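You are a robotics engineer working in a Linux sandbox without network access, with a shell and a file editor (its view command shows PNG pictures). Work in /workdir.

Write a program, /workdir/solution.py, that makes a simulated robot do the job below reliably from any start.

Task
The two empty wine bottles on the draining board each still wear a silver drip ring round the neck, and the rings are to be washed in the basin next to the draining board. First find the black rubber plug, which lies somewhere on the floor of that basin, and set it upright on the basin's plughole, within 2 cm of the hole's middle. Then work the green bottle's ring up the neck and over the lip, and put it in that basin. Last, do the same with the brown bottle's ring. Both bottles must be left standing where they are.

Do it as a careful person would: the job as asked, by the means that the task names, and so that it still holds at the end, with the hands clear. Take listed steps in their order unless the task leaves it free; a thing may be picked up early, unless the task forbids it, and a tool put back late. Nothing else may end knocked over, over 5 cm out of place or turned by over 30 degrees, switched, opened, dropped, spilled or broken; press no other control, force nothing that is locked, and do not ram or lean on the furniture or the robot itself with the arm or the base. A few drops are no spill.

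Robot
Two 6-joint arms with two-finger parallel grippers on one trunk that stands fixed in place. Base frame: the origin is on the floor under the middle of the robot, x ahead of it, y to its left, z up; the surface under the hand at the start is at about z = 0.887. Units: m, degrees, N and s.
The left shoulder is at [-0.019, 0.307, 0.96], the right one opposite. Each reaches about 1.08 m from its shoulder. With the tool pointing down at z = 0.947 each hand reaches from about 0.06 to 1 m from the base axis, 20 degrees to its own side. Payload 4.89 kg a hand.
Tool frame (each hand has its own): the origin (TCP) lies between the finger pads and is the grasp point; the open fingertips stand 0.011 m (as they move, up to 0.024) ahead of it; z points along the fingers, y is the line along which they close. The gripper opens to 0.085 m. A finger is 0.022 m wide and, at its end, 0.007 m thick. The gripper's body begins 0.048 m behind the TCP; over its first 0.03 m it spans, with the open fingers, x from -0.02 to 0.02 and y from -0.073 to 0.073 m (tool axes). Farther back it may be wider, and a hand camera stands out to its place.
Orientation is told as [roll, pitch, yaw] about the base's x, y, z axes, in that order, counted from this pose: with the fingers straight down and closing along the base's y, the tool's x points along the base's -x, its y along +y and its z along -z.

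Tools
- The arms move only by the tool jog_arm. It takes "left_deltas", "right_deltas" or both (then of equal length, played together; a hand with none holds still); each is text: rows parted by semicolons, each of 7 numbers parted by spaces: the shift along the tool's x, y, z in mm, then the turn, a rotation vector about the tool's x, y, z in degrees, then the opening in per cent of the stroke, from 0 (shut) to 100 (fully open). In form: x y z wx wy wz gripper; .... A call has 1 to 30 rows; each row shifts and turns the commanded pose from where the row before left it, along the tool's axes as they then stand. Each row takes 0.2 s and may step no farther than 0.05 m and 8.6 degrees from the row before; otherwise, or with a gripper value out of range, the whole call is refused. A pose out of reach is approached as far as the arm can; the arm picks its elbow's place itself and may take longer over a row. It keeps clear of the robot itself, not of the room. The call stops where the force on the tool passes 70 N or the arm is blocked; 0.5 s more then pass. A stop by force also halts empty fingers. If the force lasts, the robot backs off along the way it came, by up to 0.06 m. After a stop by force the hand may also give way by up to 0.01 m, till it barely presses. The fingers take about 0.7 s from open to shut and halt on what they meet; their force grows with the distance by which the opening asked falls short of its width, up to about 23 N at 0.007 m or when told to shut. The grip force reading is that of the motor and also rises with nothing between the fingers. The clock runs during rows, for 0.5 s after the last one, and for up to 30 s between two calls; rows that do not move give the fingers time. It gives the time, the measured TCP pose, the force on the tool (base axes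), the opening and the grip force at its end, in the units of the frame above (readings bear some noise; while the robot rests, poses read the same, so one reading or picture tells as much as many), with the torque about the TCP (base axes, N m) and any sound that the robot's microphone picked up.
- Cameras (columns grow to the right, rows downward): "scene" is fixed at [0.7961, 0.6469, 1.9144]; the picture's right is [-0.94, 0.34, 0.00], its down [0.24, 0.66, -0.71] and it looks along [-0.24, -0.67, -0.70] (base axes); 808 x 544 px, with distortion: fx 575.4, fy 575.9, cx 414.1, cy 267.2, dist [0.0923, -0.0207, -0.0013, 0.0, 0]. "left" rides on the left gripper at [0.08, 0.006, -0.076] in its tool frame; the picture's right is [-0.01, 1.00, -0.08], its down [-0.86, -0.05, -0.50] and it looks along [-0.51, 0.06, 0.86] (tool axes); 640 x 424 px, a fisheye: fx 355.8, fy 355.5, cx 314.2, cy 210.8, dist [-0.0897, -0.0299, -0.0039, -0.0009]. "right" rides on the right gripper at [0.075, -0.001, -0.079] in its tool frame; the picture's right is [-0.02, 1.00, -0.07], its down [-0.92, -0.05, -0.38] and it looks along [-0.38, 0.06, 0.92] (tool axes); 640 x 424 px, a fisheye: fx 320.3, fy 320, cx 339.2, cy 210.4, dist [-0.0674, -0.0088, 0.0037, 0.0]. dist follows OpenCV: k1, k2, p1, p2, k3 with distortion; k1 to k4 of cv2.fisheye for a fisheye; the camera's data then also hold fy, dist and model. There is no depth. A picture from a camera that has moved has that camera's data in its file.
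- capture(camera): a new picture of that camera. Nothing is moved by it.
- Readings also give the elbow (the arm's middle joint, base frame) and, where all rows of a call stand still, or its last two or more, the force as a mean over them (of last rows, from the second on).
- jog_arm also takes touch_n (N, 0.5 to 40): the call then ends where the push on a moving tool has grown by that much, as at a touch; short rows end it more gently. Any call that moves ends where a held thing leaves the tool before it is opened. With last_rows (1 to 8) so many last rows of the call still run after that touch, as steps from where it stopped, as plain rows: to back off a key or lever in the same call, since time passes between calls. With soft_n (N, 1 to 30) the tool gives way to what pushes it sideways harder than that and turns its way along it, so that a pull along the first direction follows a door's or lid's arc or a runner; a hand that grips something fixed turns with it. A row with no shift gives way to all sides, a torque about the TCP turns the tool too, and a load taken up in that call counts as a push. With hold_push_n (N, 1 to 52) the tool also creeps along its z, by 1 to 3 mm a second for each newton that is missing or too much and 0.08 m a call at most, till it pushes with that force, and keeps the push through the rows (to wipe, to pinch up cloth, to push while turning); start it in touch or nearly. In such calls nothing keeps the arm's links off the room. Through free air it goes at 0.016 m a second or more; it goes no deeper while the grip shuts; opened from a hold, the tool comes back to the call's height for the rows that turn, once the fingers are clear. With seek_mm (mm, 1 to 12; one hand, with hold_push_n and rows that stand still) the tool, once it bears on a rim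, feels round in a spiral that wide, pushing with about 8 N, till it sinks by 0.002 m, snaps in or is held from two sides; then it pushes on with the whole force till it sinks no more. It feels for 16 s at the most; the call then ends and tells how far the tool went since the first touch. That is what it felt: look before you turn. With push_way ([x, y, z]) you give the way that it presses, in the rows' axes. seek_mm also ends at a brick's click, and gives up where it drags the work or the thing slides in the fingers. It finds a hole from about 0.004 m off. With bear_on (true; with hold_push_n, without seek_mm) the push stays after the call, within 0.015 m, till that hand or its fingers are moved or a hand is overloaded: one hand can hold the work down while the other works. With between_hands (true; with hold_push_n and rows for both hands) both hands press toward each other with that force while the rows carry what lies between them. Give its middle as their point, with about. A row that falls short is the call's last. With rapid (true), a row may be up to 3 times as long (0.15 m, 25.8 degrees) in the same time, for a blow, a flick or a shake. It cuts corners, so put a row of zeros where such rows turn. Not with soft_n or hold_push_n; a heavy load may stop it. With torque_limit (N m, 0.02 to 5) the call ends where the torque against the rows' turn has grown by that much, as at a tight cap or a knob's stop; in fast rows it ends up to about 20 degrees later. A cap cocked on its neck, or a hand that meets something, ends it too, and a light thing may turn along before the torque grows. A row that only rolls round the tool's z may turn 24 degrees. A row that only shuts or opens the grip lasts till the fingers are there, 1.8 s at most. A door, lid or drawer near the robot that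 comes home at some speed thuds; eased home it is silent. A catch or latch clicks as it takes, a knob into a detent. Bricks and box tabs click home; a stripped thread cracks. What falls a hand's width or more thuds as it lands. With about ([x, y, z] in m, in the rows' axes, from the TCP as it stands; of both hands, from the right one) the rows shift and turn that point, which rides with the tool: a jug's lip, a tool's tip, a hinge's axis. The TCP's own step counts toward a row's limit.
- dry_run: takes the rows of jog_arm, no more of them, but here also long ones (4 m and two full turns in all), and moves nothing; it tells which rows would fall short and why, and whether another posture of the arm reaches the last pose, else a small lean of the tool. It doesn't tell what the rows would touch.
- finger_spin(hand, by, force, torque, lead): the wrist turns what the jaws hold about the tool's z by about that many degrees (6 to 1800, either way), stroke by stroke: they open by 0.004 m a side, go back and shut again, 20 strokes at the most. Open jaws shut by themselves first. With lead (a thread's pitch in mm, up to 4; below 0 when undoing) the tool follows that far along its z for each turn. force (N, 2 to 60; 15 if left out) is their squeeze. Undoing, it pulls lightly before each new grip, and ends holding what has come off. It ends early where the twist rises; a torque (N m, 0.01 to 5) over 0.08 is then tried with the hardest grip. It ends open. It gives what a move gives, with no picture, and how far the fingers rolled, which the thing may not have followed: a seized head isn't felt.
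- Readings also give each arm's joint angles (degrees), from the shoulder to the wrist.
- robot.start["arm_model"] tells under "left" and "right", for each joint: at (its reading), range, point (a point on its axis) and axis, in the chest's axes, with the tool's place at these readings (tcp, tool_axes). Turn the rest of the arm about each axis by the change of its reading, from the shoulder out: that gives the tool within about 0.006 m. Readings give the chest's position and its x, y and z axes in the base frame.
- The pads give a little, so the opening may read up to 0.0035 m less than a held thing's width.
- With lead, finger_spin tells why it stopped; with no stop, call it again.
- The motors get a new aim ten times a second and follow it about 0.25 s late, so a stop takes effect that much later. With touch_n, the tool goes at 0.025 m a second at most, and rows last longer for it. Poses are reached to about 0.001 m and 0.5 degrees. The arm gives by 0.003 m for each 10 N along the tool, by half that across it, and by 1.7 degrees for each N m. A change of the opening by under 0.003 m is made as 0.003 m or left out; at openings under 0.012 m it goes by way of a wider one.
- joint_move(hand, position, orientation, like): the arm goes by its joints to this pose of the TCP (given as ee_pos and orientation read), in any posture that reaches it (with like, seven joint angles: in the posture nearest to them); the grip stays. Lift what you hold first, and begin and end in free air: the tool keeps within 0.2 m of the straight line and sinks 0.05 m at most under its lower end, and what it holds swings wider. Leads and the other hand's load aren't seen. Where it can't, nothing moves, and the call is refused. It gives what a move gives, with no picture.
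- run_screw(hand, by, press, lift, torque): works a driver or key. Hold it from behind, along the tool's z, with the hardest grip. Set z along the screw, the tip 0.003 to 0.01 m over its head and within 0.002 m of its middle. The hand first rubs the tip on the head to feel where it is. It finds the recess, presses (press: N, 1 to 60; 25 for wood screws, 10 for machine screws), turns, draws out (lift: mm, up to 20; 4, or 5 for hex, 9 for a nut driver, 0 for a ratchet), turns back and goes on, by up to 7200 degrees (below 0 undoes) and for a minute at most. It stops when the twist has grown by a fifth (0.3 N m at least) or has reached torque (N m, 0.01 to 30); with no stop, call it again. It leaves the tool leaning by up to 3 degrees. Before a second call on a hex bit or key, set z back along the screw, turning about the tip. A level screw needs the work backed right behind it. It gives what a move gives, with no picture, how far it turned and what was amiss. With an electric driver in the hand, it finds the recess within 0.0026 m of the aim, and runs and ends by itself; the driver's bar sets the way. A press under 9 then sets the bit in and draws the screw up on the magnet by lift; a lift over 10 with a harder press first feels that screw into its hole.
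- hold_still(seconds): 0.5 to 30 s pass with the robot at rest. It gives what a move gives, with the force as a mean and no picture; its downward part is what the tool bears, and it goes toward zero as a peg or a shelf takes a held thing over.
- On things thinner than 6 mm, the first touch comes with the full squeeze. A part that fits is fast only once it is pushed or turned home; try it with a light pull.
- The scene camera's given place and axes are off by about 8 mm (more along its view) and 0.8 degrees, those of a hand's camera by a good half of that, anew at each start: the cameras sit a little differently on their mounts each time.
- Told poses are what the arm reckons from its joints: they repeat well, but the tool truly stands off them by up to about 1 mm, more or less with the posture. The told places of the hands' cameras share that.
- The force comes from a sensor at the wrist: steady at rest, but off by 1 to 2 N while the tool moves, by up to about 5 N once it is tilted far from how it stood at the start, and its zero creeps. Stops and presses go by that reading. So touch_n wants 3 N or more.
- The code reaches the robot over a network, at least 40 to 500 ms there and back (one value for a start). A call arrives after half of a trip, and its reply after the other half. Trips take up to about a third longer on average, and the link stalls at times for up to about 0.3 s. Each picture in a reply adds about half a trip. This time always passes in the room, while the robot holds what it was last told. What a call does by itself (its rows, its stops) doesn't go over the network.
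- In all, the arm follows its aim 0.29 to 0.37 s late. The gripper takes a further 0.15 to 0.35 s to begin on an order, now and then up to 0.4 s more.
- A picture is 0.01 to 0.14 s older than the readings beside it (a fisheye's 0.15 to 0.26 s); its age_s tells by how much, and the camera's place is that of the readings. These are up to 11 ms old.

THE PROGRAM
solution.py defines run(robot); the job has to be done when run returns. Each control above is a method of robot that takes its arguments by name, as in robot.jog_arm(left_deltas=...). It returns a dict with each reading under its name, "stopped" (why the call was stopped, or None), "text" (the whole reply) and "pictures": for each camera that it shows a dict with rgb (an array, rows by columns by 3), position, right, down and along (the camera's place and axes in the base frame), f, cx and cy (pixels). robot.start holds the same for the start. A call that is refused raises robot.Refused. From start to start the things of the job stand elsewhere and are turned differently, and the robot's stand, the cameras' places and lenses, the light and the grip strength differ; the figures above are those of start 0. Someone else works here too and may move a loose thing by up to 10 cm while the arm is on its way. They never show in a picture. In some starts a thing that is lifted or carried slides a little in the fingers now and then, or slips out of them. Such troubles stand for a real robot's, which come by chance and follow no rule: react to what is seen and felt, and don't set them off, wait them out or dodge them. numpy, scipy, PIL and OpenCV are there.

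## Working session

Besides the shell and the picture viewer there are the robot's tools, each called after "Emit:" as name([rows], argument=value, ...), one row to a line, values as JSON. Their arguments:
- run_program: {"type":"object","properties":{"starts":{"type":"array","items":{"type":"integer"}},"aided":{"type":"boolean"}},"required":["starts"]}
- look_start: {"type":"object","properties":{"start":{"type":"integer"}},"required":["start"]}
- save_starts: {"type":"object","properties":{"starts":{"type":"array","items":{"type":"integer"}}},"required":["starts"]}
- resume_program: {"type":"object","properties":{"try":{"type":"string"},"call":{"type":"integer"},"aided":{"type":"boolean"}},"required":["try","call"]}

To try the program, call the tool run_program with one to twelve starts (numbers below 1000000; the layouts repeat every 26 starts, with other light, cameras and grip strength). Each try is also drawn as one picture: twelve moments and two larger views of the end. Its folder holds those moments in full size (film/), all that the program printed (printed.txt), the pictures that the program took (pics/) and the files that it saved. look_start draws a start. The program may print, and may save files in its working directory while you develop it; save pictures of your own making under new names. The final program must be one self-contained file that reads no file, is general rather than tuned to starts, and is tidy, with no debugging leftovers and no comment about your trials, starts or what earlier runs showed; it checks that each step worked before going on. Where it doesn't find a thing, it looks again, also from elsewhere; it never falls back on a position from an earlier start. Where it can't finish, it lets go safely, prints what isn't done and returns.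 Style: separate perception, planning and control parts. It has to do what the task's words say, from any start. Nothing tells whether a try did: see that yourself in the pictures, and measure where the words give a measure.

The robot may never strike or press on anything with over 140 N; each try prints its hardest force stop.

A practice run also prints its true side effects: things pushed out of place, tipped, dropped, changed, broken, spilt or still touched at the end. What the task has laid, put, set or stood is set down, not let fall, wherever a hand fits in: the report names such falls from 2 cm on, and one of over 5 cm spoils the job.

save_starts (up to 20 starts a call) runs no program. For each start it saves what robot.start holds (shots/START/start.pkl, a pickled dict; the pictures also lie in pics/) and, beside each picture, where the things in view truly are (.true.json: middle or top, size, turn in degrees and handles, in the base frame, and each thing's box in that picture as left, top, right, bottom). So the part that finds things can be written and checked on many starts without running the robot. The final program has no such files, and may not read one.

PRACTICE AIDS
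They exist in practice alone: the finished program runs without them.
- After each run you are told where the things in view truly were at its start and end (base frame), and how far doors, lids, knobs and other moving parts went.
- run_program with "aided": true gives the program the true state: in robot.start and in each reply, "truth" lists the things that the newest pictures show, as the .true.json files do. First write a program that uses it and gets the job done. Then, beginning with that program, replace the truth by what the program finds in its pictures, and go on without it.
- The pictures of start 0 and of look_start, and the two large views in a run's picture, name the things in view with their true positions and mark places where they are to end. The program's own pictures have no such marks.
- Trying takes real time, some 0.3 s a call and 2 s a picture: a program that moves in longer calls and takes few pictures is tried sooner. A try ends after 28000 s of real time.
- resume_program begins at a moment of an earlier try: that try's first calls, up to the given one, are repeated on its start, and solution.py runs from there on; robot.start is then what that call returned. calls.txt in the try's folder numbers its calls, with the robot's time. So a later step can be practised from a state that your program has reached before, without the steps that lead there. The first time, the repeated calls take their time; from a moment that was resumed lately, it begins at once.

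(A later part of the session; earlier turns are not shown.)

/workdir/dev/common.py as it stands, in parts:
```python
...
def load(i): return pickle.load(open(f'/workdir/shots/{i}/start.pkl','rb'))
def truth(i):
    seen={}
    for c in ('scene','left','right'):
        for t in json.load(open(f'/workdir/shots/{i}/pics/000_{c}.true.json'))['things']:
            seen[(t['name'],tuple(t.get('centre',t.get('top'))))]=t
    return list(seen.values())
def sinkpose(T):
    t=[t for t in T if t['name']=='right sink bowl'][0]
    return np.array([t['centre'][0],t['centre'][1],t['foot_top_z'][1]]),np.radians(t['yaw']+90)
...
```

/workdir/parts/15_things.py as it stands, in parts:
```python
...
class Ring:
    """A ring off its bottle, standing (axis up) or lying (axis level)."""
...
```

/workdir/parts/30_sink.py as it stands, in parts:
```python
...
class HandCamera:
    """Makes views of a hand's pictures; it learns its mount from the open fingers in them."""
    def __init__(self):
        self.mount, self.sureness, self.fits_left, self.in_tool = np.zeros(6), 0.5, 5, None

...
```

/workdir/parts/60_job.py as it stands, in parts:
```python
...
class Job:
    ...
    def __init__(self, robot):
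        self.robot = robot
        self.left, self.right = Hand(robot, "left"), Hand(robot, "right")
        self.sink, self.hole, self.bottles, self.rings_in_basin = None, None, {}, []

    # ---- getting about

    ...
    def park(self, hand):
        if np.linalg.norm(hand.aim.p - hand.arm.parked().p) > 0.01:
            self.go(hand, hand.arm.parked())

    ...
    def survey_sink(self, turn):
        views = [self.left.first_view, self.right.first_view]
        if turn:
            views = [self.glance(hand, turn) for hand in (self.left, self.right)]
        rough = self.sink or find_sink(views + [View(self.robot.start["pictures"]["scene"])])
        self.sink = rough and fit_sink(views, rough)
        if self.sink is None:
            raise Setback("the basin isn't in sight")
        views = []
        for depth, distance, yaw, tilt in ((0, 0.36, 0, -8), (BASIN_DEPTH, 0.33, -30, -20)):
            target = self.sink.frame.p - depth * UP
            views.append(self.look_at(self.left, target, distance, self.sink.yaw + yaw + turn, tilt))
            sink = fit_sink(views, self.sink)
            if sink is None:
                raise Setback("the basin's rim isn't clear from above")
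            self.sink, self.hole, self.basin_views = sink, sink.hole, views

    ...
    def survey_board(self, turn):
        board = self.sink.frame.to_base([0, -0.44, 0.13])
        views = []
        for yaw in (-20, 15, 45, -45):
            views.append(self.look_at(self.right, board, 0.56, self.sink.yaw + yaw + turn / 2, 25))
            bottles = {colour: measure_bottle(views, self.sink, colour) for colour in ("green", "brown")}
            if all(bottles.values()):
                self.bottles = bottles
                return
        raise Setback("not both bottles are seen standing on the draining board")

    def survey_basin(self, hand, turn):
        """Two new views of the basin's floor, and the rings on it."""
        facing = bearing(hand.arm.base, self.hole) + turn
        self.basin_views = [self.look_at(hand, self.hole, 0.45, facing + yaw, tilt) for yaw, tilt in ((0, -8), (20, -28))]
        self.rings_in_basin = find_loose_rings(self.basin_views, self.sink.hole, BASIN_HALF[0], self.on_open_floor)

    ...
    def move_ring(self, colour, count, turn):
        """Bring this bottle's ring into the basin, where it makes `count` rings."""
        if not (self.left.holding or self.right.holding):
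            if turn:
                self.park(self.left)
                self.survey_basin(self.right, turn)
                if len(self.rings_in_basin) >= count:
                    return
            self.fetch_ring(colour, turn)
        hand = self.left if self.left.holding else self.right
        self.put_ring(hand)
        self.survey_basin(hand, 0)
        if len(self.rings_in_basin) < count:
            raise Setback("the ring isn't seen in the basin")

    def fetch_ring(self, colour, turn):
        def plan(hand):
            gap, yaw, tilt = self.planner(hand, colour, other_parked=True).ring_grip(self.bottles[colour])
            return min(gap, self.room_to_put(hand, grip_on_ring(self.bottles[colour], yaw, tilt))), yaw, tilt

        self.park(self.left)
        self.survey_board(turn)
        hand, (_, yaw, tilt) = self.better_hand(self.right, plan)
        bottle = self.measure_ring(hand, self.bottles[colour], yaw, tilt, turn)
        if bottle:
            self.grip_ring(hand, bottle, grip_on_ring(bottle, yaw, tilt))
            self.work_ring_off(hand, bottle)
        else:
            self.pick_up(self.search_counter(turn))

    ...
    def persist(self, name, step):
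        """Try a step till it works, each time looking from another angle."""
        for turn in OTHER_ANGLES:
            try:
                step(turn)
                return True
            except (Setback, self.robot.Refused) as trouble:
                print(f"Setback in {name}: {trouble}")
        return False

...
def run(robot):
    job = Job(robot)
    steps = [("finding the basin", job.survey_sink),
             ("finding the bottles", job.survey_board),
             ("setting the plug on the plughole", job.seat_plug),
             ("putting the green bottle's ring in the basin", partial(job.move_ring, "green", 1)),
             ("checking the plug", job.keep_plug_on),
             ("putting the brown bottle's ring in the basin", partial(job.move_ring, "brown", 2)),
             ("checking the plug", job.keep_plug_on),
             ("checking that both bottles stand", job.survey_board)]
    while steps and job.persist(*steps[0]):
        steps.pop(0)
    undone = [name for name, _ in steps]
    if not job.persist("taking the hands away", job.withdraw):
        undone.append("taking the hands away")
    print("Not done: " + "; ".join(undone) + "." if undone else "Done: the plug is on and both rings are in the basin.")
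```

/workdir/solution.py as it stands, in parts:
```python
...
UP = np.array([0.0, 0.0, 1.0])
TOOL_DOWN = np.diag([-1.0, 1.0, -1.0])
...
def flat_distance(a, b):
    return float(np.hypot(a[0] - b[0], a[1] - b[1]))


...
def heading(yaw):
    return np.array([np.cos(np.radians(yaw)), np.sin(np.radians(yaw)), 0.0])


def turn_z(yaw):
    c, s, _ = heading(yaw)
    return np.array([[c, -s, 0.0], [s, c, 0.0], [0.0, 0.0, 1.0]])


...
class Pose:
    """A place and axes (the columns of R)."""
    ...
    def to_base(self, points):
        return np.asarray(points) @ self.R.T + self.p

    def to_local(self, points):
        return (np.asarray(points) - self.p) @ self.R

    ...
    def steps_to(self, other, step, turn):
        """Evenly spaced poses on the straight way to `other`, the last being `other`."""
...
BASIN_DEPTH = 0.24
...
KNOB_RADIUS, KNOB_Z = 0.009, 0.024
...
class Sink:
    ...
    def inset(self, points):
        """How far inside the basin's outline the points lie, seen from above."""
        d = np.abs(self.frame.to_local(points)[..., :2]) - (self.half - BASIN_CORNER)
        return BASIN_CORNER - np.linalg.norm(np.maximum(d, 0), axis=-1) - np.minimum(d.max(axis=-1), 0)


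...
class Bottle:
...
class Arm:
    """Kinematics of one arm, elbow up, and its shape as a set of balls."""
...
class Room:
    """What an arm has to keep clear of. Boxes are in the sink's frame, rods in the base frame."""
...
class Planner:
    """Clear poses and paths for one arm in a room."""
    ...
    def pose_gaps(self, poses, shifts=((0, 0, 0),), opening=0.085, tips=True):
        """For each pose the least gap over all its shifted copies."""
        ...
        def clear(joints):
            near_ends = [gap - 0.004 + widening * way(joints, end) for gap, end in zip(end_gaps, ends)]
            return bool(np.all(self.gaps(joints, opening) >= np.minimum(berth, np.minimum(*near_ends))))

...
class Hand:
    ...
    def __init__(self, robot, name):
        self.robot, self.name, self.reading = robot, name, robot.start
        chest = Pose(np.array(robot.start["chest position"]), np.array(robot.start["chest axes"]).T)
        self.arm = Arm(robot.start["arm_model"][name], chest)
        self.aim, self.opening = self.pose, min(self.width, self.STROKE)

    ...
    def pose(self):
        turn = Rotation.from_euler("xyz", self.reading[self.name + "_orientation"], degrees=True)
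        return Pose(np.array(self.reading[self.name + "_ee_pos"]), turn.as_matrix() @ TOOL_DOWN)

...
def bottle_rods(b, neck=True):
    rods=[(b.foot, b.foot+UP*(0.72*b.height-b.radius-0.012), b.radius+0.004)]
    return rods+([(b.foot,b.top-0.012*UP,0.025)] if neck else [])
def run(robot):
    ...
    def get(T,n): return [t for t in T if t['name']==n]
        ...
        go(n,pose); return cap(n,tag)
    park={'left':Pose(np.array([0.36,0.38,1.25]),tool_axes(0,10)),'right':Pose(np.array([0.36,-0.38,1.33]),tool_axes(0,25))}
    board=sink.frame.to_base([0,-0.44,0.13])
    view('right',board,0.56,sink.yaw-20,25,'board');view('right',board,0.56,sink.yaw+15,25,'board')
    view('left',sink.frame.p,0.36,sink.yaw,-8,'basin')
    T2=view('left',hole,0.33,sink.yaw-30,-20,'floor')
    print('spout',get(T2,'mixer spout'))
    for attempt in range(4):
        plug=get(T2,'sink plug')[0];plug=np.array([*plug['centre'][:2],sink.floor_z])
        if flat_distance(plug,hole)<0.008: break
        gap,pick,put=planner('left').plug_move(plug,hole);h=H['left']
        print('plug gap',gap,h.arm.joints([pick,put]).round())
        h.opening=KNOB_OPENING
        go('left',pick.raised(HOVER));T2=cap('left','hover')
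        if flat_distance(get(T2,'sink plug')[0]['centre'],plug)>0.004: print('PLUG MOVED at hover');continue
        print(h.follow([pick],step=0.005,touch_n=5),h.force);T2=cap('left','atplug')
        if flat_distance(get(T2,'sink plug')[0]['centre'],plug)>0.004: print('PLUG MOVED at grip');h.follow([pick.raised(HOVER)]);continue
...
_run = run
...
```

```bash
cd /workdir && python - <<'EOF'
s=open('parts/60_job.py').read()
s=s.replace('''            if turn:
                self.park(self.left)
                self.survey_basin(self.right, turn)
                if len(self.rings_in_basin) >= count:
                    return
''','''            self.park(self.left)
            self.survey_board(turn)
            if turn and not find_ring_on(self.board_views, self.bottles[colour]):
                self.survey_basin(self.right, turn)
                if len(self.rings_in_basin) >= count:
                    return
''').replace('''        self.park(self.left)
        self.survey_board(turn)
        hand, (_, yaw''','''        hand, (_, yaw''').replace("                self.bottles = bottles\n","                self.bottles, self.board_views = bottles, views\n").replace("None, None, {}, []\n","None, None, {}, []\n        self.basin_views, self.board_views = [], []\n")
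open('parts/60_job.py','w').write(s)
EOF
cat > dev/footer.py <<'EOF'


class _Dbg(dict):
    notes=[]
    def __setitem__(s,k,v): super().__setitem__(k,v); s.notes.append((len(_log),k,v))
DBG=_Dbg();_log=[];_run=run
import builtins
def print(*a): DBG['print']=' '.join(map(str,a)); builtins.print(len(_log),*a)
def run(robot):
    import pickle,sys
    class Spy:
        start=robot.start; Refused=robot.Refused
        def __getattr__(self,name):
            def call(**k):
                f=sys._getframe(1);st=[]
                while f and f.f_code.co_name not in('persist','run'): st.append(f.f_code.co_name);f=f.f_back
                tag=([n for n in st if n not in('look','look_at','_jog','_follow','move','feel','go','set_opening','grasp','<listcomp>')]+['?'])[0]
                r=getattr(robot,name)(**k)
                _log.append((name,tag,k,{a:b for a,b in r.items() if a!='pictures'}))
                return r
            return call
    _log.clear();DBG.notes.clear();_log.append(('start','start',{},{a:b for a,b in robot.start.items() if a!='pictures'}))
    try: _run(Spy())
    finally: pickle.dump(_log,open('log.pkl','wb'));pickle.dump(DBG.notes,open('dbg.pkl','wb'))
EOF
cat > build.py <<'EOF'
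import sys,glob
src=''.join(open(f).read() for f in sorted(glob.glob('/workdir/parts/*.py')))
if sys.argv[1]=='final': src=''.join(l for l in src.splitlines(True) if 'DBG' not in l)
else: src+=''.join(open(f).read() for f in sys.argv[2:])+open('/workdir/dev/footer.py').read()
compile(src,'s','exec');open('/workdir/solution.py','w').write(src);print(len(src.splitlines()),'lines')
EOF
cat > dev/fake.py <<'EOF'
import sys,time,glob,collections,traceback
from common import load,truth,sinkpose
DBG={}
for f in sorted(glob.glob('/workdir/parts/*.py')): exec(compile(open(f).read(),f,'exec'))
import builtins
class Fake:
    class Refused(Exception): pass
    def __init__(s,i,slip):
        s.rng=r=np.random.default_rng(i);s.start=load(i%16);T=truth(i%16);s.r=dict(s.start);s.rows=0;s.slip=slip;s.ming=(1,'');s.used=[]
        o,a=sinkpose(T);s.sink=Sink(Pose(o,turn_z(np.degrees(a))))
        B=sorted([t for t in T if 'bottle' in t['name']],key=lambda t:-t['centre'][1])
        feet=[np.array([*t['centre'][:2],o[2]]) for t in B];s.plug=np.array([*[t for t in T if t['name']=='sink plug'][0]['centre'][:2],s.sink.floor_z])
        if i>=16:
            s.sink=Sink(Pose(np.array([r.uniform(.66,.83),r.uniform(-.08,.18),r.uniform(.875,.9)]),turn_z(r.uniform(-7,8))))
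            while True:
                feet=sorted(s.sink.frame.to_base(np.c_[r.uniform(-.23,.22,2),r.uniform(-.61,-.28,2),[0,0]]),key=lambda f:-f[1])
                if flat_distance(*feet)>.125: break
            while True:
                s.plug=s.sink.frame.to_base([r.uniform(-.15,.12),r.uniform(-.135,.135),-BASIN_DEPTH])
                if .06<flat_distance(s.plug,s.sink.hole)<.155: break
        s.B={c:Bottle(c,f,B[0]['size'][2],B[0]['size'][0]/2) for c,f in zip(('green','brown'),feet)}
        s.obj={'plug':s.plug+UP*KNOB_Z,**{c:b.ring for c,b in s.B.items()}};s.held={};s.axis={c:UP for c in s.B}
        s.P={n:Pose(np.array(s.r[n+'_ee_pos']),Rotation.from_euler('xyz',s.r[n+'_orientation'],degrees=True).as_matrix()@TOOL_DOWN) for n in('left','right')}
        chest=Pose(np.array(s.start["chest position"]),np.array(s.start["chest axes"]).T);s.arm={n:Arm(s.start['arm_model'][n],chest) for n in s.P}
    def capture(s,camera): return s.start
    def jog_arm(s,left_deltas=None,right_deltas=None,**k):
        n='left' if left_deltas else 'right';P=s.P[n];stop=None;rows=(left_deltas or right_deltas).split(';');assert len(rows)<=30;way=[]
        for row in rows:
            v=np.array(row.split(),float);s.rows+=1
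            assert np.linalg.norm(v[:3])<=50 and np.linalg.norm(v[3:6])<=8.6
            Q=Pose(P.to_base(v[:3]/1000),P.R@Rotation.from_rotvec(v[3:6],degrees=True).as_matrix());way+=P.steps_to(Q,.02,5);P=Q
            if v[6]>0: s.held.pop(n,None)
            elif n not in s.held and not v[:6].any():
                for o,p in s.obj.items():
                    if np.linalg.norm(p-P.p)<.022: s.held[n]=(o,P.to_local(p));s.used.append(n[0]+o[0])
            if n in s.held:
                o,l=s.held[n];s.obj[o]=p=P.to_base(l)
                if s.rng.random()<s.slip*np.linalg.norm(v[:3])/1000:
                    del s.held[n];stop='the held thing left the tool';s.slip/=3
                    if o=='plug': p[2]=s.sink.floor_z+KNOB_Z
                    elif flat_distance(p,s.B[o].foot)<.01: p[:]=s.B[o].ring
                    else:
                        s.axis[o]=UP if s.rng.random()<.5 else heading(s.rng.uniform(0,180))
                        p[2]=(s.sink.floor_z if s.sink.inset(p)>0 else s.sink.rim_z)+(.015 if s.axis[o][2] else .023)
                    break
        o='left' if n=='right' else 'right'
        rods=s.arm[o].rods(s.P[o])+[r for b in s.B.values() if min(flat_distance(w.p,b.foot) for w in way)>.06 for r in bottle_rods(b,0)]
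        pl=Planner(s.arm[n],Room(s.sink,[],rods));lo,hi=pl.arm.low,pl.arm.high;pl.arm.low,pl.arm.high=lo-4,hi+4
        g=pl.pose_gaps(way,opening=.05,tips=False).min();pl.arm.low,pl.arm.high=lo,hi
        s.ming=min(s.ming,(round(float(g),4),[f.name for f in traceback.extract_stack() if '60_job' in f.filename and f.name not in('go','look_at')][-1]))
        s.P[n]=P;s.r=dict(s.r,stopped=stop,text='');s.r[n+'_ee_pos']=P.p;s.r[n+'_orientation']=Rotation.from_matrix(P.R@TOOL_DOWN).as_euler('xyz',degrees=True)
        s.r[n+'_width']=({'plug':.02}.get(s.held[n][0],.045) if n in s.held else v[6]*0.00085)
        return s.r
_view=HandCamera.view
HandCamera.view=lambda c,p,t,w: (setattr(c,'fits_left',0) or _view(c,p,t,w)) if c.in_tool is None else None
find_sink=lambda v:F.sink; fit_sink=lambda v,s:F.sink; fit_hole=lambda v,s:F.sink.hole
measure_bottle=lambda v,s,c:F.B[c] if len(v)>1 else None; fit_bottle=lambda v,b:(F.B[b.colour],[1]); bottle_shift=lambda *a,**k:np.zeros(3)
find_ring_on=lambda v,b:b if np.linalg.norm(F.obj[b.colour]-b.ring)<.01 else None
find_plug=lambda v,s:np.append(F.obj['plug'][:2],s.floor_z)
find_loose_rings=lambda v,m,h,ok:[Ring(F.obj[c].copy(),F.axis[c]) for c in F.B if abs(F.obj[c][2]-m[2])<.05 and ok(F.obj[c]) and flat_distance(F.obj[c],m)<h*1.4+.03]
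def print(*a): msgs.append(' '.join(map(str,a)).replace('Setback in ','').replace("bottle's ring in the basin",'').replace('putting the ',''))
for i in range(int(sys.argv[1]),int(sys.argv[2])):
    F=Fake(i,float(sys.argv[3]));t=time.time();msgs=[]
    run(F)
    if len(sys.argv)<5 or not msgs[-1].startswith('Done') or F.ming[0]<float(sys.argv[4]):
        builtins.print(i,F.rows,round(time.time()-t),F.ming,' '.join(F.used),[(100*F.sink.frame.to_local(p)[:2]).round().astype(int).tolist() for p in (F.plug,F.B['green'].foot,F.B['brown'].foot)],F.sink.frame.p[:2].round(2),[(m[:70],c) for m,c in collections.Counter(msgs[:-1]).items()],msgs[-1][:8],flush=True)
EOF
cd dev; python fake.py 0 8 0 & python fake.py 8 16 0 > /tmp/b.txt; wait; cat /tmp/b.txt
```

```text
0 591 12 (0.0083, 'let_go') lp lg rb [[-12, -6], [-20, -25], [-19, -55]] [0.75 0.02] [] Done: th
1 559 4 (0.0267, 'let_go') lp rg rb [[-3, 6], [-6, -35], [8, -49]] [0.79 0.08] [] Done: th
2 549 5 (0.0138, 'let_go') lp rg rb [[-6, -4], [0, -34], [15, -40]] [0.78 0.16] [] Done: th
3 609 5 (0.0251, 'let_go') lp rg rb [[-7, -6], [-18, -34], [0, -56]] [ 0.78 -0.06] [] Done: th
4 586 5 (0.0174, 'let_go') lp rg rb [[2, 11], [-21, -47], [-7, -53]] [0.74 0.11] [] Done: th
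5 576 4 (0.0267, 'let_go') lp rg rb [[6, 5], [10, -33], [27, -36]] [0.73 0.01] [] Done: th
6 648 9 (0.011, 'let_go') rp rg rb [[4, 11], [5, -29], [19, -36]] [ 0.75 -0.04] [] Done: th
7 582 4 (0.0248, 'let_go') lp rg rb [[-9, 5], [-8, -45], [9, -52]] [0.81 0.03] [] Done: th
8 564 4 (0.0269, 'let_go') lp rg rb [[-14, -5], [-1, -33], [16, -48]] [0.79 0.01] [] Done: th
9 597 6 (0.026, 'let_go') rp rg rb [[-9, 11], [-10, -35], [5, -47]] [ 0.79 -0.04] [] Done: th
10 556 5 (0.0216, 'let_go') lp rg rb [[-12, -1], [-2, -40], [18, -44]] [0.81 0.09] [] Done: th
11 564 6 (0.0111, 'let_go') lp rg rb [[-2, 13], [-12, -38], [4, -48]] [0.67 0.15] [] Done: th
12 568 4 (0.0245, 'let_go') lp rg rb [[-5, -7], [5, -45], [21, -59]] [0.73 0.1 ] [] Done: th
13 553 4 (0.0324, 'let_go') lp rg rb [[-10, 5], [-3, -33], [4, -44]] [0.74 0.05] [] Done: th
14 559 4 (0.0307, 'let_go') lp rg rb [[-3, 6], [-11, -52], [12, -58]] [0.78 0.06] [] Done: th
15 563 5 (0.0045, 'let_go') lp rg rb [[8, 11], [-8, -36], [3, -52]] [0.77 0.08] [] Done: th
```

```bash
cd /workdir && python build.py dev && grep -c truth solution.py; cd dev; sed -i 's/r.uniform(-.23,.22,2),r.uniform(-.61,-.28,2)/r.uniform(-.23,.27,2),r.uniform(-.61,-.25,2)/' fake.py; (nohup python fake.py 100 220 0.5 0.003 > /tmp/fake1.txt 2>&1 &)
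```

```text
1491 lines
0
```

Emit:
run_program(starts=[0,1,2,3,4,5,6,7,9,11,12,15], aided=true)

```text
start 0: the program ran to its end; ended at 178 s after 99 calls; force stops 0; side effects: none; picture: runs/007_start0/film.png
truly, at the start (base frame, m): sink plug middle [0.62, -0.041, 0.661], turned 50.0 degrees; right sink bowl plughole top [0.747, 0.015, 0.647], turned -94.0 degrees; napkin ring middle [0.525, -0.224, 1.115], turned 180.0 degrees; right sink bowl middle [0.747, 0.015, 0.761], turned -94.0 degrees; napkin ring middle [0.517, -0.522, 1.115], turned 172.0 degrees; empty wine bottle middle [0.525, -0.224, 1.031], turned 180.0 degrees; empty wine bottle middle [0.517, -0.522, 1.031], turned 172.0 degrees; wine cork middle [0.45, -0.49, 0.908], turned -60.0 degrees
truly, at the end (base frame, m): sink plug middle [0.62, -0.041, 0.661], turned 50.0 degrees; right sink bowl plughole top [0.747, 0.015, 0.647], turned -94.0 degrees; napkin ring middle [0.525, -0.224, 1.115], turned 180.0 degrees; right sink bowl middle [0.747, 0.015, 0.761], turned -94.0 degrees; napkin ring middle [0.517, -0.522, 1.115], turned 172.0 degrees; empty wine bottle middle [0.525, -0.224, 1.031], turned 180.0 degrees; empty wine bottle middle [0.517, -0.522, 1.031], turned 172.0 degrees; wine cork middle [0.45, -0.49, 0.908], turned -60.0 degrees
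truly, parts that move: mixer spout turns from -45 (shut) to 45 (open) degrees: 19 at the start, 19 to 19 on the way, 19 at the end; mixer lever turns from 0 (shut) to 28 (open) degrees: -0 at the start, -0 to -0 on the way, -0 at the end; mixer head turns from -60 (shut) to 60 (open) degrees: -60 at the start, -60 to -60 on the way, -60 at the end
21 Setback in setting the plug on the plughole: the plug isn't in sight
34 Setback in setting the plug on the plughole: the plug isn't in sight
47 Setback in setting the plug on the plughole: the plug isn't in sight
60 Setback in setting the plug on the plughole: the plug isn't in sight
73 Setback in setting the plug on the plughole: the plug isn't in sight
86 Setback in setting the plug on the plughole: the plug isn't in sight
99 Setback in setting the plug on the plughole: the plug isn't in sight
100 Not done: setting the plug on the plughole; putting the green bottle's ring in the basin; checking the plug; putting the brown bottle's ring in the basin; checking the plug; checking that both bottles stand.

start 1: the program ran to its end; ended at 219 s after 110 calls; force stops 0; side effects: none; picture: runs/007_start1/film.png
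truly, at the start (base frame, m): sink plug middle [0.76, 0.134, 0.652], turned -96.0 degrees; right sink bowl plughole top [0.793, 0.075, 0.637], turned -84.0 degrees; napkin ring middle [0.768, -0.28, 1.117], turned 153.0 degrees; right sink bowl middle [0.793, 0.075, 0.751], turned -84.0 degrees; napkin ring middle [0.923, -0.403, 1.117], turned 103.0 degrees; empty wine bottle middle [0.768, -0.28, 1.029], turned 153.0 degrees; empty wine bottle middle [0.923, -0.403, 1.029], turned 103.0 degrees
truly, at the end (base frame, m): sink plug middle [0.794, 0.075, 0.659], turned -96.0 degrees; right sink bowl plughole top [0.793, 0.075, 0.637], turned -84.0 degrees; napkin ring middle [0.667, -0.012, 0.653], turned 16.0 degrees; right sink bowl middle [0.793, 0.075, 0.751], turned -84.0 degrees; napkin ring middle [0.648, 0.151, 0.653], turned -81.0 degrees; empty wine bottle middle [0.768, -0.279, 1.029], turned 153.0 degrees; empty wine bottle middle [0.923, -0.403, 1.029], turned 103.0 degrees
truly, parts that move: mixer spout turns from -45 (shut) to 45 (open) degrees: 19 at the start, 19 to 19 on the way, 19 at the end; mixer lever turns from 0 (shut) to 28 (open) degrees: -0 at the start, -0 to -0 on the way, -0 at the end; mixer head turns from -60 (shut) to 60 (open) degrees: -60 at the start, -60 to -60 on the way, -60 at the end; extractor switch turns from -10 (shut) to 10 (open) degrees: -10 at the start, -10 to -10 on the way, -10 at the end
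46 Setback in putting the green bottle's ring in the basin: what the fingers held slipped out
111 Done: the plug is on and both rings are in the basin.

start 2: the program ran to its end; ended at 163 s after 92 calls; force stops 0; side effects: none; picture: runs/007_start2/film.png
truly, at the start (base frame, m): sink plug middle [0.718, 0.11, 0.671], turned 41.0 degrees; right sink bowl plughole top [0.775, 0.16, 0.656], turned -83.0 degrees; napkin ring middle [0.815, -0.176, 1.117], turned 130.0 degrees; right sink bowl middle [0.775, 0.16, 0.77], turned -83.0 degrees; napkin ring middle [0.971, -0.218, 1.117], turned 141.0 degrees; empty wine bottle middle [0.815, -0.176, 1.032], turned 130.0 degrees; empty wine bottle middle [0.971, -0.218, 1.032], turned 141.0 degrees
truly, at the end (base frame, m): sink plug middle [0.695, 0.207, 0.671], turned 39.0 degrees; right sink bowl plughole top [0.775, 0.16, 0.656], turned -83.0 degrees; napkin ring middle [0.815, -0.176, 1.117], turned 130.0 degrees; right sink bowl middle [0.775, 0.16, 0.77], turned -83.0 degrees; napkin ring middle [0.971, -0.218, 1.117], turned 141.0 degrees; empty wine bottle middle [0.815, -0.176, 1.032], turned 130.0 degrees; empty wine bottle middle [0.971, -0.218, 1.032], turned 141.0 degrees
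truly, parts that move: mixer spout turns from -45 (shut) to 45 (open) degrees: 19 at the start, 19 to 19 on the way, 19 at the end; mixer lever turns from 0 (shut) to 28 (open) degrees: -0 at the start, -0 to -0 on the way, -0 at the end; mixer head turns from -60 (shut) to 60 (open) degrees: -60 at the start, -60 to -60 on the way, -60 at the end
14 Setback in setting the plug on the plughole: the plug isn't where it was
27 Setback in setting the plug on the plughole: the plug isn't in sight
40 Setback in setting the plug on the plughole: the plug isn't in sight
53 Setback in setting the plug on the plughole: the plug isn't in sight
66 Setback in setting the plug on the plughole: the plug isn't in sight
79 Setback in setting the plug on the plughole: the plug isn't in sight
92 Setback in setting the plug on the plughole: the plug isn't in sight
93 Not done: setting the plug on the plughole; putting the green bottle's ring in the basin; checking the plug; putting the brown bottle's ring in the basin; checking the plug; checking that both bottles stand.

start 3: the program ran to its end; ended at 208 s after 89 calls; force stops 0; side effects: none; picture: runs/007_start3/film.png
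truly, at the start (base frame, m): sink plug middle [0.703, -0.11, 0.666], turned -137.0 degrees; right sink bowl plughole top [0.776, -0.057, 0.652], turned -95.0 degrees; napkin ring middle [0.564, -0.375, 1.114], turned -115.0 degrees; right sink bowl middle [0.776, -0.057, 0.766], turned -95.0 degrees; napkin ring middle [0.725, -0.613, 1.114], turned 159.0 degrees; empty wine bottle middle [0.564, -0.375, 1.034], turned -115.0 degrees; empty wine bottle middle [0.725, -0.613, 1.034], turned 159.0 degrees
truly, at the end (base frame, m): sink plug middle [0.775, -0.057, 0.673], turned -141.0 degrees; right sink bowl plughole top [0.776, -0.057, 0.652], turned -95.0 degrees; napkin ring middle [0.71, -0.119, 0.666], turned 135.0 degrees; right sink bowl middle [0.776, -0.057, 0.766], turned -95.0 degrees; napkin ring middle [0.654, 0.043, 0.666], turned -15.0 degrees; empty wine bottle middle [0.563, -0.376, 1.034], turned -115.0 degrees; empty wine bottle middle [0.725, -0.613, 1.034], turned 159.0 degrees
truly, parts that move: mixer spout turns from -45 (shut) to 45 (open) degrees: 19 at the start, 19 to 19 on the way, 19 at the end; mixer lever turns from 0 (shut) to 28 (open) degrees: -0 at the start, -0 to -0 on the way, -0 at the end; mixer head turns from -60 (shut) to 60 (open) degrees: -60 at the start, -60 to -60 on the way, -60 at the end; extractor switch turns from -10 (shut) to 10 (open) degrees: -10 at the start, -10 to -10 on the way, -10 at the end
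90 Done: the plug is on and both rings are in the basin.

start 4: the program ran to its end; ended at 184 s after 94 calls; force stops 0; side effects: none; picture: runs/007_start4/film.png
truly, at the start (base frame, m): sink plug middle [0.751, 0.217, 0.654], turned 71.0 degrees; right sink bowl plughole top [0.735, 0.108, 0.639], turned -86.0 degrees; napkin ring middle [0.556, -0.375, 1.134], turned -124.0 degrees; right sink bowl middle [0.735, 0.108, 0.753], turned -86.0 degrees; napkin ring middle [0.702, -0.426, 1.134], turned 86.0 degrees; empty wine bottle middle [0.556, -0.375, 1.036], turned -124.0 degrees; empty wine bottle middle [0.702, -0.426, 1.036], turned 86.0 degrees
truly, at the end (base frame, m): sink plug middle [0.813, 0.216, 0.654], turned 72.0 degrees; right sink bowl plughole top [0.735, 0.108, 0.639], turned -86.0 degrees; napkin ring middle [0.556, -0.375, 1.134], turned -124.0 degrees; right sink bowl middle [0.735, 0.108, 0.753], turned -86.0 degrees; napkin ring middle [0.702, -0.426, 1.134], turned 86.0 degrees; empty wine bottle middle [0.556, -0.375, 1.036], turned -124.0 degrees; empty wine bottle middle [0.702, -0.426, 1.036], turned 86.0 degrees
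truly, parts that move: mixer spout turns from -45 (shut) to 45 (open) degrees: 19 at the start, 19 to 19 on the way, 19 at the end; mixer lever turns from 0 (shut) to 28 (open) degrees: -0 at the start, -0 to -0 on the way, -0 at the end; mixer head turns from -60 (shut) to 60 (open) degrees: -60 at the start, -60 to -60 on the way, -60 at the end
16 Setback in setting the plug on the plughole: the plug isn't in sight
29 Setback in setting the plug on the plughole: the plug isn't in sight
42 Setback in setting the plug on the plughole: the plug isn't in sight
55 Setback in setting the plug on the plughole: the plug isn't in sight
68 Setback in setting the plug on the plughole: the plug isn't in sight
81 Setback in setting the plug on the plughole: the plug isn't in sight
94 Setback in setting the plug on the plughole: the plug isn't in sight
95 Not done: setting the plug on the plughole; putting the green bottle's ring in the basin; checking the plug; putting the brown bottle's ring in the basin; checking the plug; checking that both bottles stand.

start 5: the program ran to its end; ended at 218 s after 88 calls; force stops 0; side effects: none; picture: runs/007_start5/film.png
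truly, at the start (base frame, m): sink plug middle [0.795, 0.06, 0.667], turned -84.0 degrees; right sink bowl plughole top [0.734, 0.007, 0.652], turned -88.0 degrees; napkin ring middle [0.847, -0.323, 1.125], turned -96.0 degrees; right sink bowl middle [0.734, 0.007, 0.766], turned -88.0 degrees; napkin ring middle [1.016, -0.34, 1.125], turned -45.0 degrees; empty wine bottle middle [0.847, -0.323, 1.037], turned -96.0 degrees; empty wine bottle middle [1.016, -0.34, 1.037], turned -45.0 degrees
truly, at the end (base frame, m): sink plug middle [0.735, 0.007, 0.674], turned -85.0 degrees; right sink bowl plughole top [0.734, 0.007, 0.652], turned -88.0 degrees; napkin ring middle [0.676, -0.062, 0.668], turned 135.0 degrees; right sink bowl middle [0.734, 0.007, 0.766], turned -88.0 degrees; napkin ring middle [0.598, -0.025, 0.668], turned 150.0 degrees; empty wine bottle middle [0.847, -0.323, 1.037], turned -96.0 degrees; empty wine bottle middle [1.016, -0.34, 1.037], turned -45.0 degrees
truly, parts that move: mixer spout turns from -45 (shut) to 45 (open) degrees: 19 at the start, 19 to 19 on the way, 19 at the end; mixer lever turns from 0 (shut) to 28 (open) degrees: -0 at the start, -0 to -0 on the way, -0 at the end; mixer head turns from -60 (shut) to 60 (open) degrees: -60 at the start, -60 to -60 on the way, -60 at the end; extractor switch turns from -10 (shut) to 10 (open) degrees: -10 at the start, -10 to -10 on the way, -10 at the end
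89 Done: the plug is on and both rings are in the basin.

start 6: the program ran to its end; ended at 253 s after 110 calls; force stops 0; side effects: none; picture: runs/007_start6/film.png
truly, at the start (base frame, m): sink plug middle [0.792, 0.072, 0.669], turned -118.0 degrees; right sink bowl plughole top [0.747, -0.037, 0.655], turned -95.0 degrees; napkin ring middle [0.772, -0.328, 1.112], turned -1.0 degrees; right sink bowl middle [0.747, -0.037, 0.769], turned -95.0 degrees; napkin ring middle [0.901, -0.414, 1.112], turned -30.0 degrees; empty wine bottle middle [0.772, -0.328, 1.03], turned -1.0 degrees; empty wine bottle middle [0.901, -0.414, 1.03], turned -30.0 degrees
truly, at the end (base frame, m): sink plug middle [0.745, -0.039, 0.676], turned -66.0 degrees; right sink bowl plughole top [0.747, -0.037, 0.655], turned -95.0 degrees; napkin ring middle [0.676, -0.105, 0.67], turned -104.0 degrees; right sink bowl middle [0.747, -0.037, 0.769], turned -95.0 degrees; napkin ring middle [0.617, 0.066, 0.67], turned 103.0 degrees; empty wine bottle middle [0.771, -0.327, 1.03], turned -1.0 degrees; empty wine bottle middle [0.901, -0.414, 1.03], turned -30.0 degrees
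truly, parts that move: mixer spout turns from -45 (shut) to 45 (open) degrees: 19 at the start, 19 to 19 on the way, 19 at the end; mixer lever turns from 0 (shut) to 28 (open) degrees: -0 at the start, -0 to -0 on the way, -0 at the end; mixer head turns from -60 (shut) to 60 (open) degrees: -60 at the start, -60 to -60 on the way, -60 at the end; extractor switch turns from -10 (shut) to 10 (open) degrees: -10 at the start, -10 to -10 on the way, -10 at the end
47 Setback in putting the green bottle's ring in the basin: what the fingers held slipped out
111 Done: the plug is on and both rings are in the basin.

start 7: the program ran to its end; ended at 158 s after 97 calls; force stops 0; side effects: none; picture: runs/007_start7/film.png
truly, at the start (base frame, m): sink plug middle [0.722, 0.07, 0.671], turned 66.0 degrees; right sink bowl plughole top [0.812, 0.027, 0.657], turned -87.0 degrees; napkin ring middle [0.757, -0.427, 1.118], turned 17.0 degrees; right sink bowl middle [0.812, 0.027, 0.771], turned -87.0 degrees; napkin ring middle [0.933, -0.484, 1.118], turned 116.0 degrees; empty wine bottle middle [0.757, -0.427, 1.036], turned 17.0 degrees; empty wine bottle middle [0.933, -0.484, 1.036], turned 116.0 degrees
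truly, at the end (base frame, m): sink plug middle [0.722, 0.07, 0.671], turned 66.0 degrees; right sink bowl plughole top [0.812, 0.027, 0.657], turned -87.0 degrees; napkin ring middle [0.757, -0.427, 1.118], turned 17.0 degrees; right sink bowl middle [0.812, 0.027, 0.771], turned -87.0 degrees; napkin ring middle [0.933, -0.484, 1.118], turned 116.0 degrees; empty wine bottle middle [0.757, -0.427, 1.036], turned 17.0 degrees; empty wine bottle middle [0.933, -0.484, 1.036], turned 116.0 degrees
truly, parts that move: mixer spout turns from -45 (shut) to 45 (open) degrees: 19 at the start, 19 to 19 on the way, 19 at the end; mixer lever turns from 0 (shut) to 28 (open) degrees: -0 at the start, -0 to -0 on the way, -0 at the end; mixer head turns from -60 (shut) to 60 (open) degrees: -60 at the start, -60 to -60 on the way, -60 at the end
19 Setback in setting the plug on the plughole: the plug isn't in sight
32 Setback in setting the plug on the plughole: the plug isn't in sight
45 Setback in setting the plug on the plughole: the plug isn't in sight
58 Setback in setting the plug on the plughole: the plug isn't in sight
71 Setback in setting the plug on the plughole: the plug isn't in sight
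84 Setback in setting the plug on the plughole: the plug isn't in sight
97 Setback in setting the plug on the plughole: the plug isn't in sight
98 Not done: setting the plug on the plughole; putting the green bottle's ring in the basin; checking the plug; putting the brown bottle's ring in the basin; checking the plug; checking that both bottles stand.

start 9: the program ran to its end; ended at 265 s after 118 calls; force stops 0; side effects: none; picture: runs/007_start9/film.png
truly, at the start (base frame, m): sink plug middle [0.713, 0.074, 0.658], turned -148.0 degrees; right sink bowl plughole top [0.789, -0.04, 0.643], turned -95.0 degrees; napkin ring middle [0.656, -0.384, 1.118], turned 87.0 degrees; right sink bowl middle [0.789, -0.04, 0.757], turned -95.0 degrees; napkin ring middle [0.801, -0.51, 1.118], turned 81.0 degrees; empty wine bottle middle [0.656, -0.384, 1.03], turned 87.0 degrees; empty wine bottle middle [0.801, -0.51, 1.03], turned 81.0 degrees
truly, at the end (base frame, m): sink plug middle [0.786, -0.04, 0.665], turned -100.0 degrees; right sink bowl plughole top [0.789, -0.04, 0.643], turned -95.0 degrees; napkin ring middle [0.717, -0.106, 0.658], turned -23.0 degrees; right sink bowl middle [0.789, -0.04, 0.757], turned -95.0 degrees; napkin ring middle [0.655, 0.06, 0.658], turned -119.0 degrees; empty wine bottle middle [0.656, -0.384, 1.03], turned 87.0 degrees; empty wine bottle middle [0.801, -0.511, 1.03], turned 81.0 degrees
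truly, parts that move: mixer spout turns from -45 (shut) to 45 (open) degrees: 19 at the start, 19 to 19 on the way, 19 at the end; mixer lever turns from 0 (shut) to 28 (open) degrees: -0 at the start, -0 to -0 on the way, -0 at the end; mixer head turns from -60 (shut) to 60 (open) degrees: -60 at the start, -60 to -60 on the way, -60 at the end; extractor switch turns from -10 (shut) to 10 (open) degrees: -10 at the start, -10 to -10 on the way, -10 at the end
20 Setback in setting the plug on the plughole: the plug isn't in sight
35 Setback in setting the plug on the plughole: the plug isn't in sight
119 Done: the plug is on and both rings are in the basin.

start 11: the program ran to its end; ended at 128 s after 77 calls; force stops 0; side effects: none; picture: runs/007_start11/film.png
truly, at the start (base frame, m): sink plug middle [0.643, 0.28, 0.656], turned 54.0 degrees; right sink bowl plughole top [0.67, 0.153, 0.642], turned -85.0 degrees; napkin ring middle [0.586, -0.24, 1.127], turned 28.0 degrees; right sink bowl middle [0.67, 0.153, 0.756], turned -85.0 degrees; napkin ring middle [0.755, -0.318, 1.127], turned 156.0 degrees; empty wine bottle middle [0.586, -0.24, 1.034], turned 28.0 degrees; empty wine bottle middle [0.755, -0.318, 1.034], turned 156.0 degrees; wine cork middle [0.509, -0.402, 0.902], turned -124.0 degrees
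truly, at the end (base frame, m): sink plug middle [0.643, 0.28, 0.656], turned 54.0 degrees; right sink bowl plughole top [0.67, 0.153, 0.642], turned -85.0 degrees; napkin ring middle [0.586, -0.24, 1.127], turned 28.0 degrees; right sink bowl middle [0.67, 0.153, 0.756], turned -85.0 degrees; napkin ring middle [0.755, -0.318, 1.127], turned 156.0 degrees; empty wine bottle middle [0.586, -0.24, 1.034], turned 28.0 degrees; empty wine bottle middle [0.755, -0.318, 1.034], turned 156.0 degrees
truly, parts that move: mixer spout turns from -45 (shut) to 45 (open) degrees: 19 at the start, 19 to 19 on the way, 19 at the end; mixer lever turns from 0 (shut) to 28 (open) degrees: -0 at the start, -0 to -0 on the way, -0 at the end; mixer head turns from -60 (shut) to 60 (open) degrees: -60 at the start, -60 to -60 on the way, -60 at the end
14 Setback in setting the plug on the plughole: the plug isn't in sight
27 Setback in setting the plug on the plughole: the plug isn't in sight
35 Setback in setting the plug on the plughole: the plug isn't in sight
48 Setback in setting the plug on the plughole: the plug isn't in sight
61 Setback in setting the plug on the plughole: the plug isn't in sight
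69 Setback in setting the plug on the plughole: the plug isn't in sight
77 Setback in setting the plug on the plughole: the plug isn't in sight
78 Not done: setting the plug on the plughole; putting the green bottle's ring in the basin; checking the plug; putting the brown bottle's ring in the basin; checking the plug; checking that both bottles stand.

start 12: the program ran to its end; ended at 208 s after 96 calls; force stops 0; side effects: none; picture: runs/007_start12/film.png
truly, at the start (base frame, m): sink plug middle [0.682, 0.024, 0.658], turned -119.0 degrees; right sink bowl plughole top [0.729, 0.102, 0.644], turned -86.0 degrees; napkin ring middle [0.814, -0.346, 1.127], turned 107.0 degrees; right sink bowl middle [0.729, 0.102, 0.758], turned -86.0 degrees; napkin ring middle [0.984, -0.476, 1.127], turned 79.0 degrees; empty wine bottle middle [0.814, -0.346, 1.039], turned 107.0 degrees; empty wine bottle middle [0.984, -0.476, 1.039], turned 79.0 degrees
truly, at the end (base frame, m): sink plug middle [0.729, 0.102, 0.665], turned -119.0 degrees; right sink bowl plughole top [0.729, 0.102, 0.644], turned -86.0 degrees; napkin ring middle [0.672, 0.035, 0.66], turned 0.0 degrees; right sink bowl middle [0.729, 0.102, 0.758], turned -86.0 degrees; napkin ring middle [0.595, 0.069, 0.66], turned -61.0 degrees; empty wine bottle middle [0.814, -0.346, 1.039], turned 107.0 degrees; empty wine bottle middle [0.984, -0.476, 1.039], turned 79.0 degrees
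truly, parts that move: mixer spout turns from -45 (shut) to 45 (open) degrees: 19 at the start, 19 to 19 on the way, 19 at the end; mixer lever turns from 0 (shut) to 28 (open) degrees: -0 at the start, -0 to -0 on the way, -0 at the end; mixer head turns from -60 (shut) to 60 (open) degrees: -60 at the start, -60 to -60 on the way, -60 at the end; extractor switch turns from -10 (shut) to 10 (open) degrees: -10 at the start, -10 to -10 on the way, -10 at the end
97 Done: the plug is on and both rings are in the basin.

start 15: the program ran to its end; ended at 183 s after 97 calls; force stops 0; side effects: none; picture: runs/007_start15/film.png
truly, at the start (base frame, m): sink plug middle [0.841, 0.198, 0.655], turned 83.0 degrees; right sink bowl plughole top [0.766, 0.085, 0.641], turned -85.0 degrees; napkin ring middle [0.721, -0.279, 1.115], turned 2.0 degrees; right sink bowl middle [0.766, 0.085, 0.755], turned -85.0 degrees; napkin ring middle [0.846, -0.432, 1.115], turned 10.0 degrees; empty wine bottle middle [0.721, -0.279, 1.03], turned 2.0 degrees; empty wine bottle middle [0.846, -0.432, 1.03], turned 10.0 degrees
truly, at the end (base frame, m): sink plug middle [0.841, 0.198, 0.655], turned 83.0 degrees; right sink bowl plughole top [0.766, 0.085, 0.641], turned -85.0 degrees; napkin ring middle [0.721, -0.279, 1.115], turned 2.0 degrees; right sink bowl middle [0.766, 0.085, 0.755], turned -85.0 degrees; napkin ring middle [0.846, -0.432, 1.115], turned 10.0 degrees; empty wine bottle middle [0.721, -0.279, 1.03], turned 2.0 degrees; empty wine bottle middle [0.846, -0.432, 1.03], turned 10.0 degrees
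truly, parts that move: mixer spout turns from -45 (shut) to 45 (open) degrees: 19 at the start, 19 to 19 on the way, 19 at the end; mixer lever turns from 0 (shut) to 28 (open) degrees: -0 at the start, -0 to -0 on the way, -0 at the end; mixer head turns from -60 (shut) to 60 (open) degrees: -60 at the start, -60 to -60 on the way, -60 at the end
19 Setback in setting the plug on the plughole: the plug isn't in sight
32 Setback in setting the plug on the plughole: the plug isn't in sight
45 Setback in setting the plug on the plughole: the plug isn't in sight
58 Setback in setting the plug on the plughole: the plug isn't in sight
71 Setback in setting the plug on the plughole: the plug isn't in sight
84 Setback in setting the plug on the plughole: the plug isn't in sight
97 Setback in setting the plug on the plughole: the plug isn't in sight
98 Not done: setting the plug on the plughole; putting the green bottle's ring in the basin; checking the plug; putting the brown bottle's ring in the basin; checking the plug; checking that both bottles stand.
```

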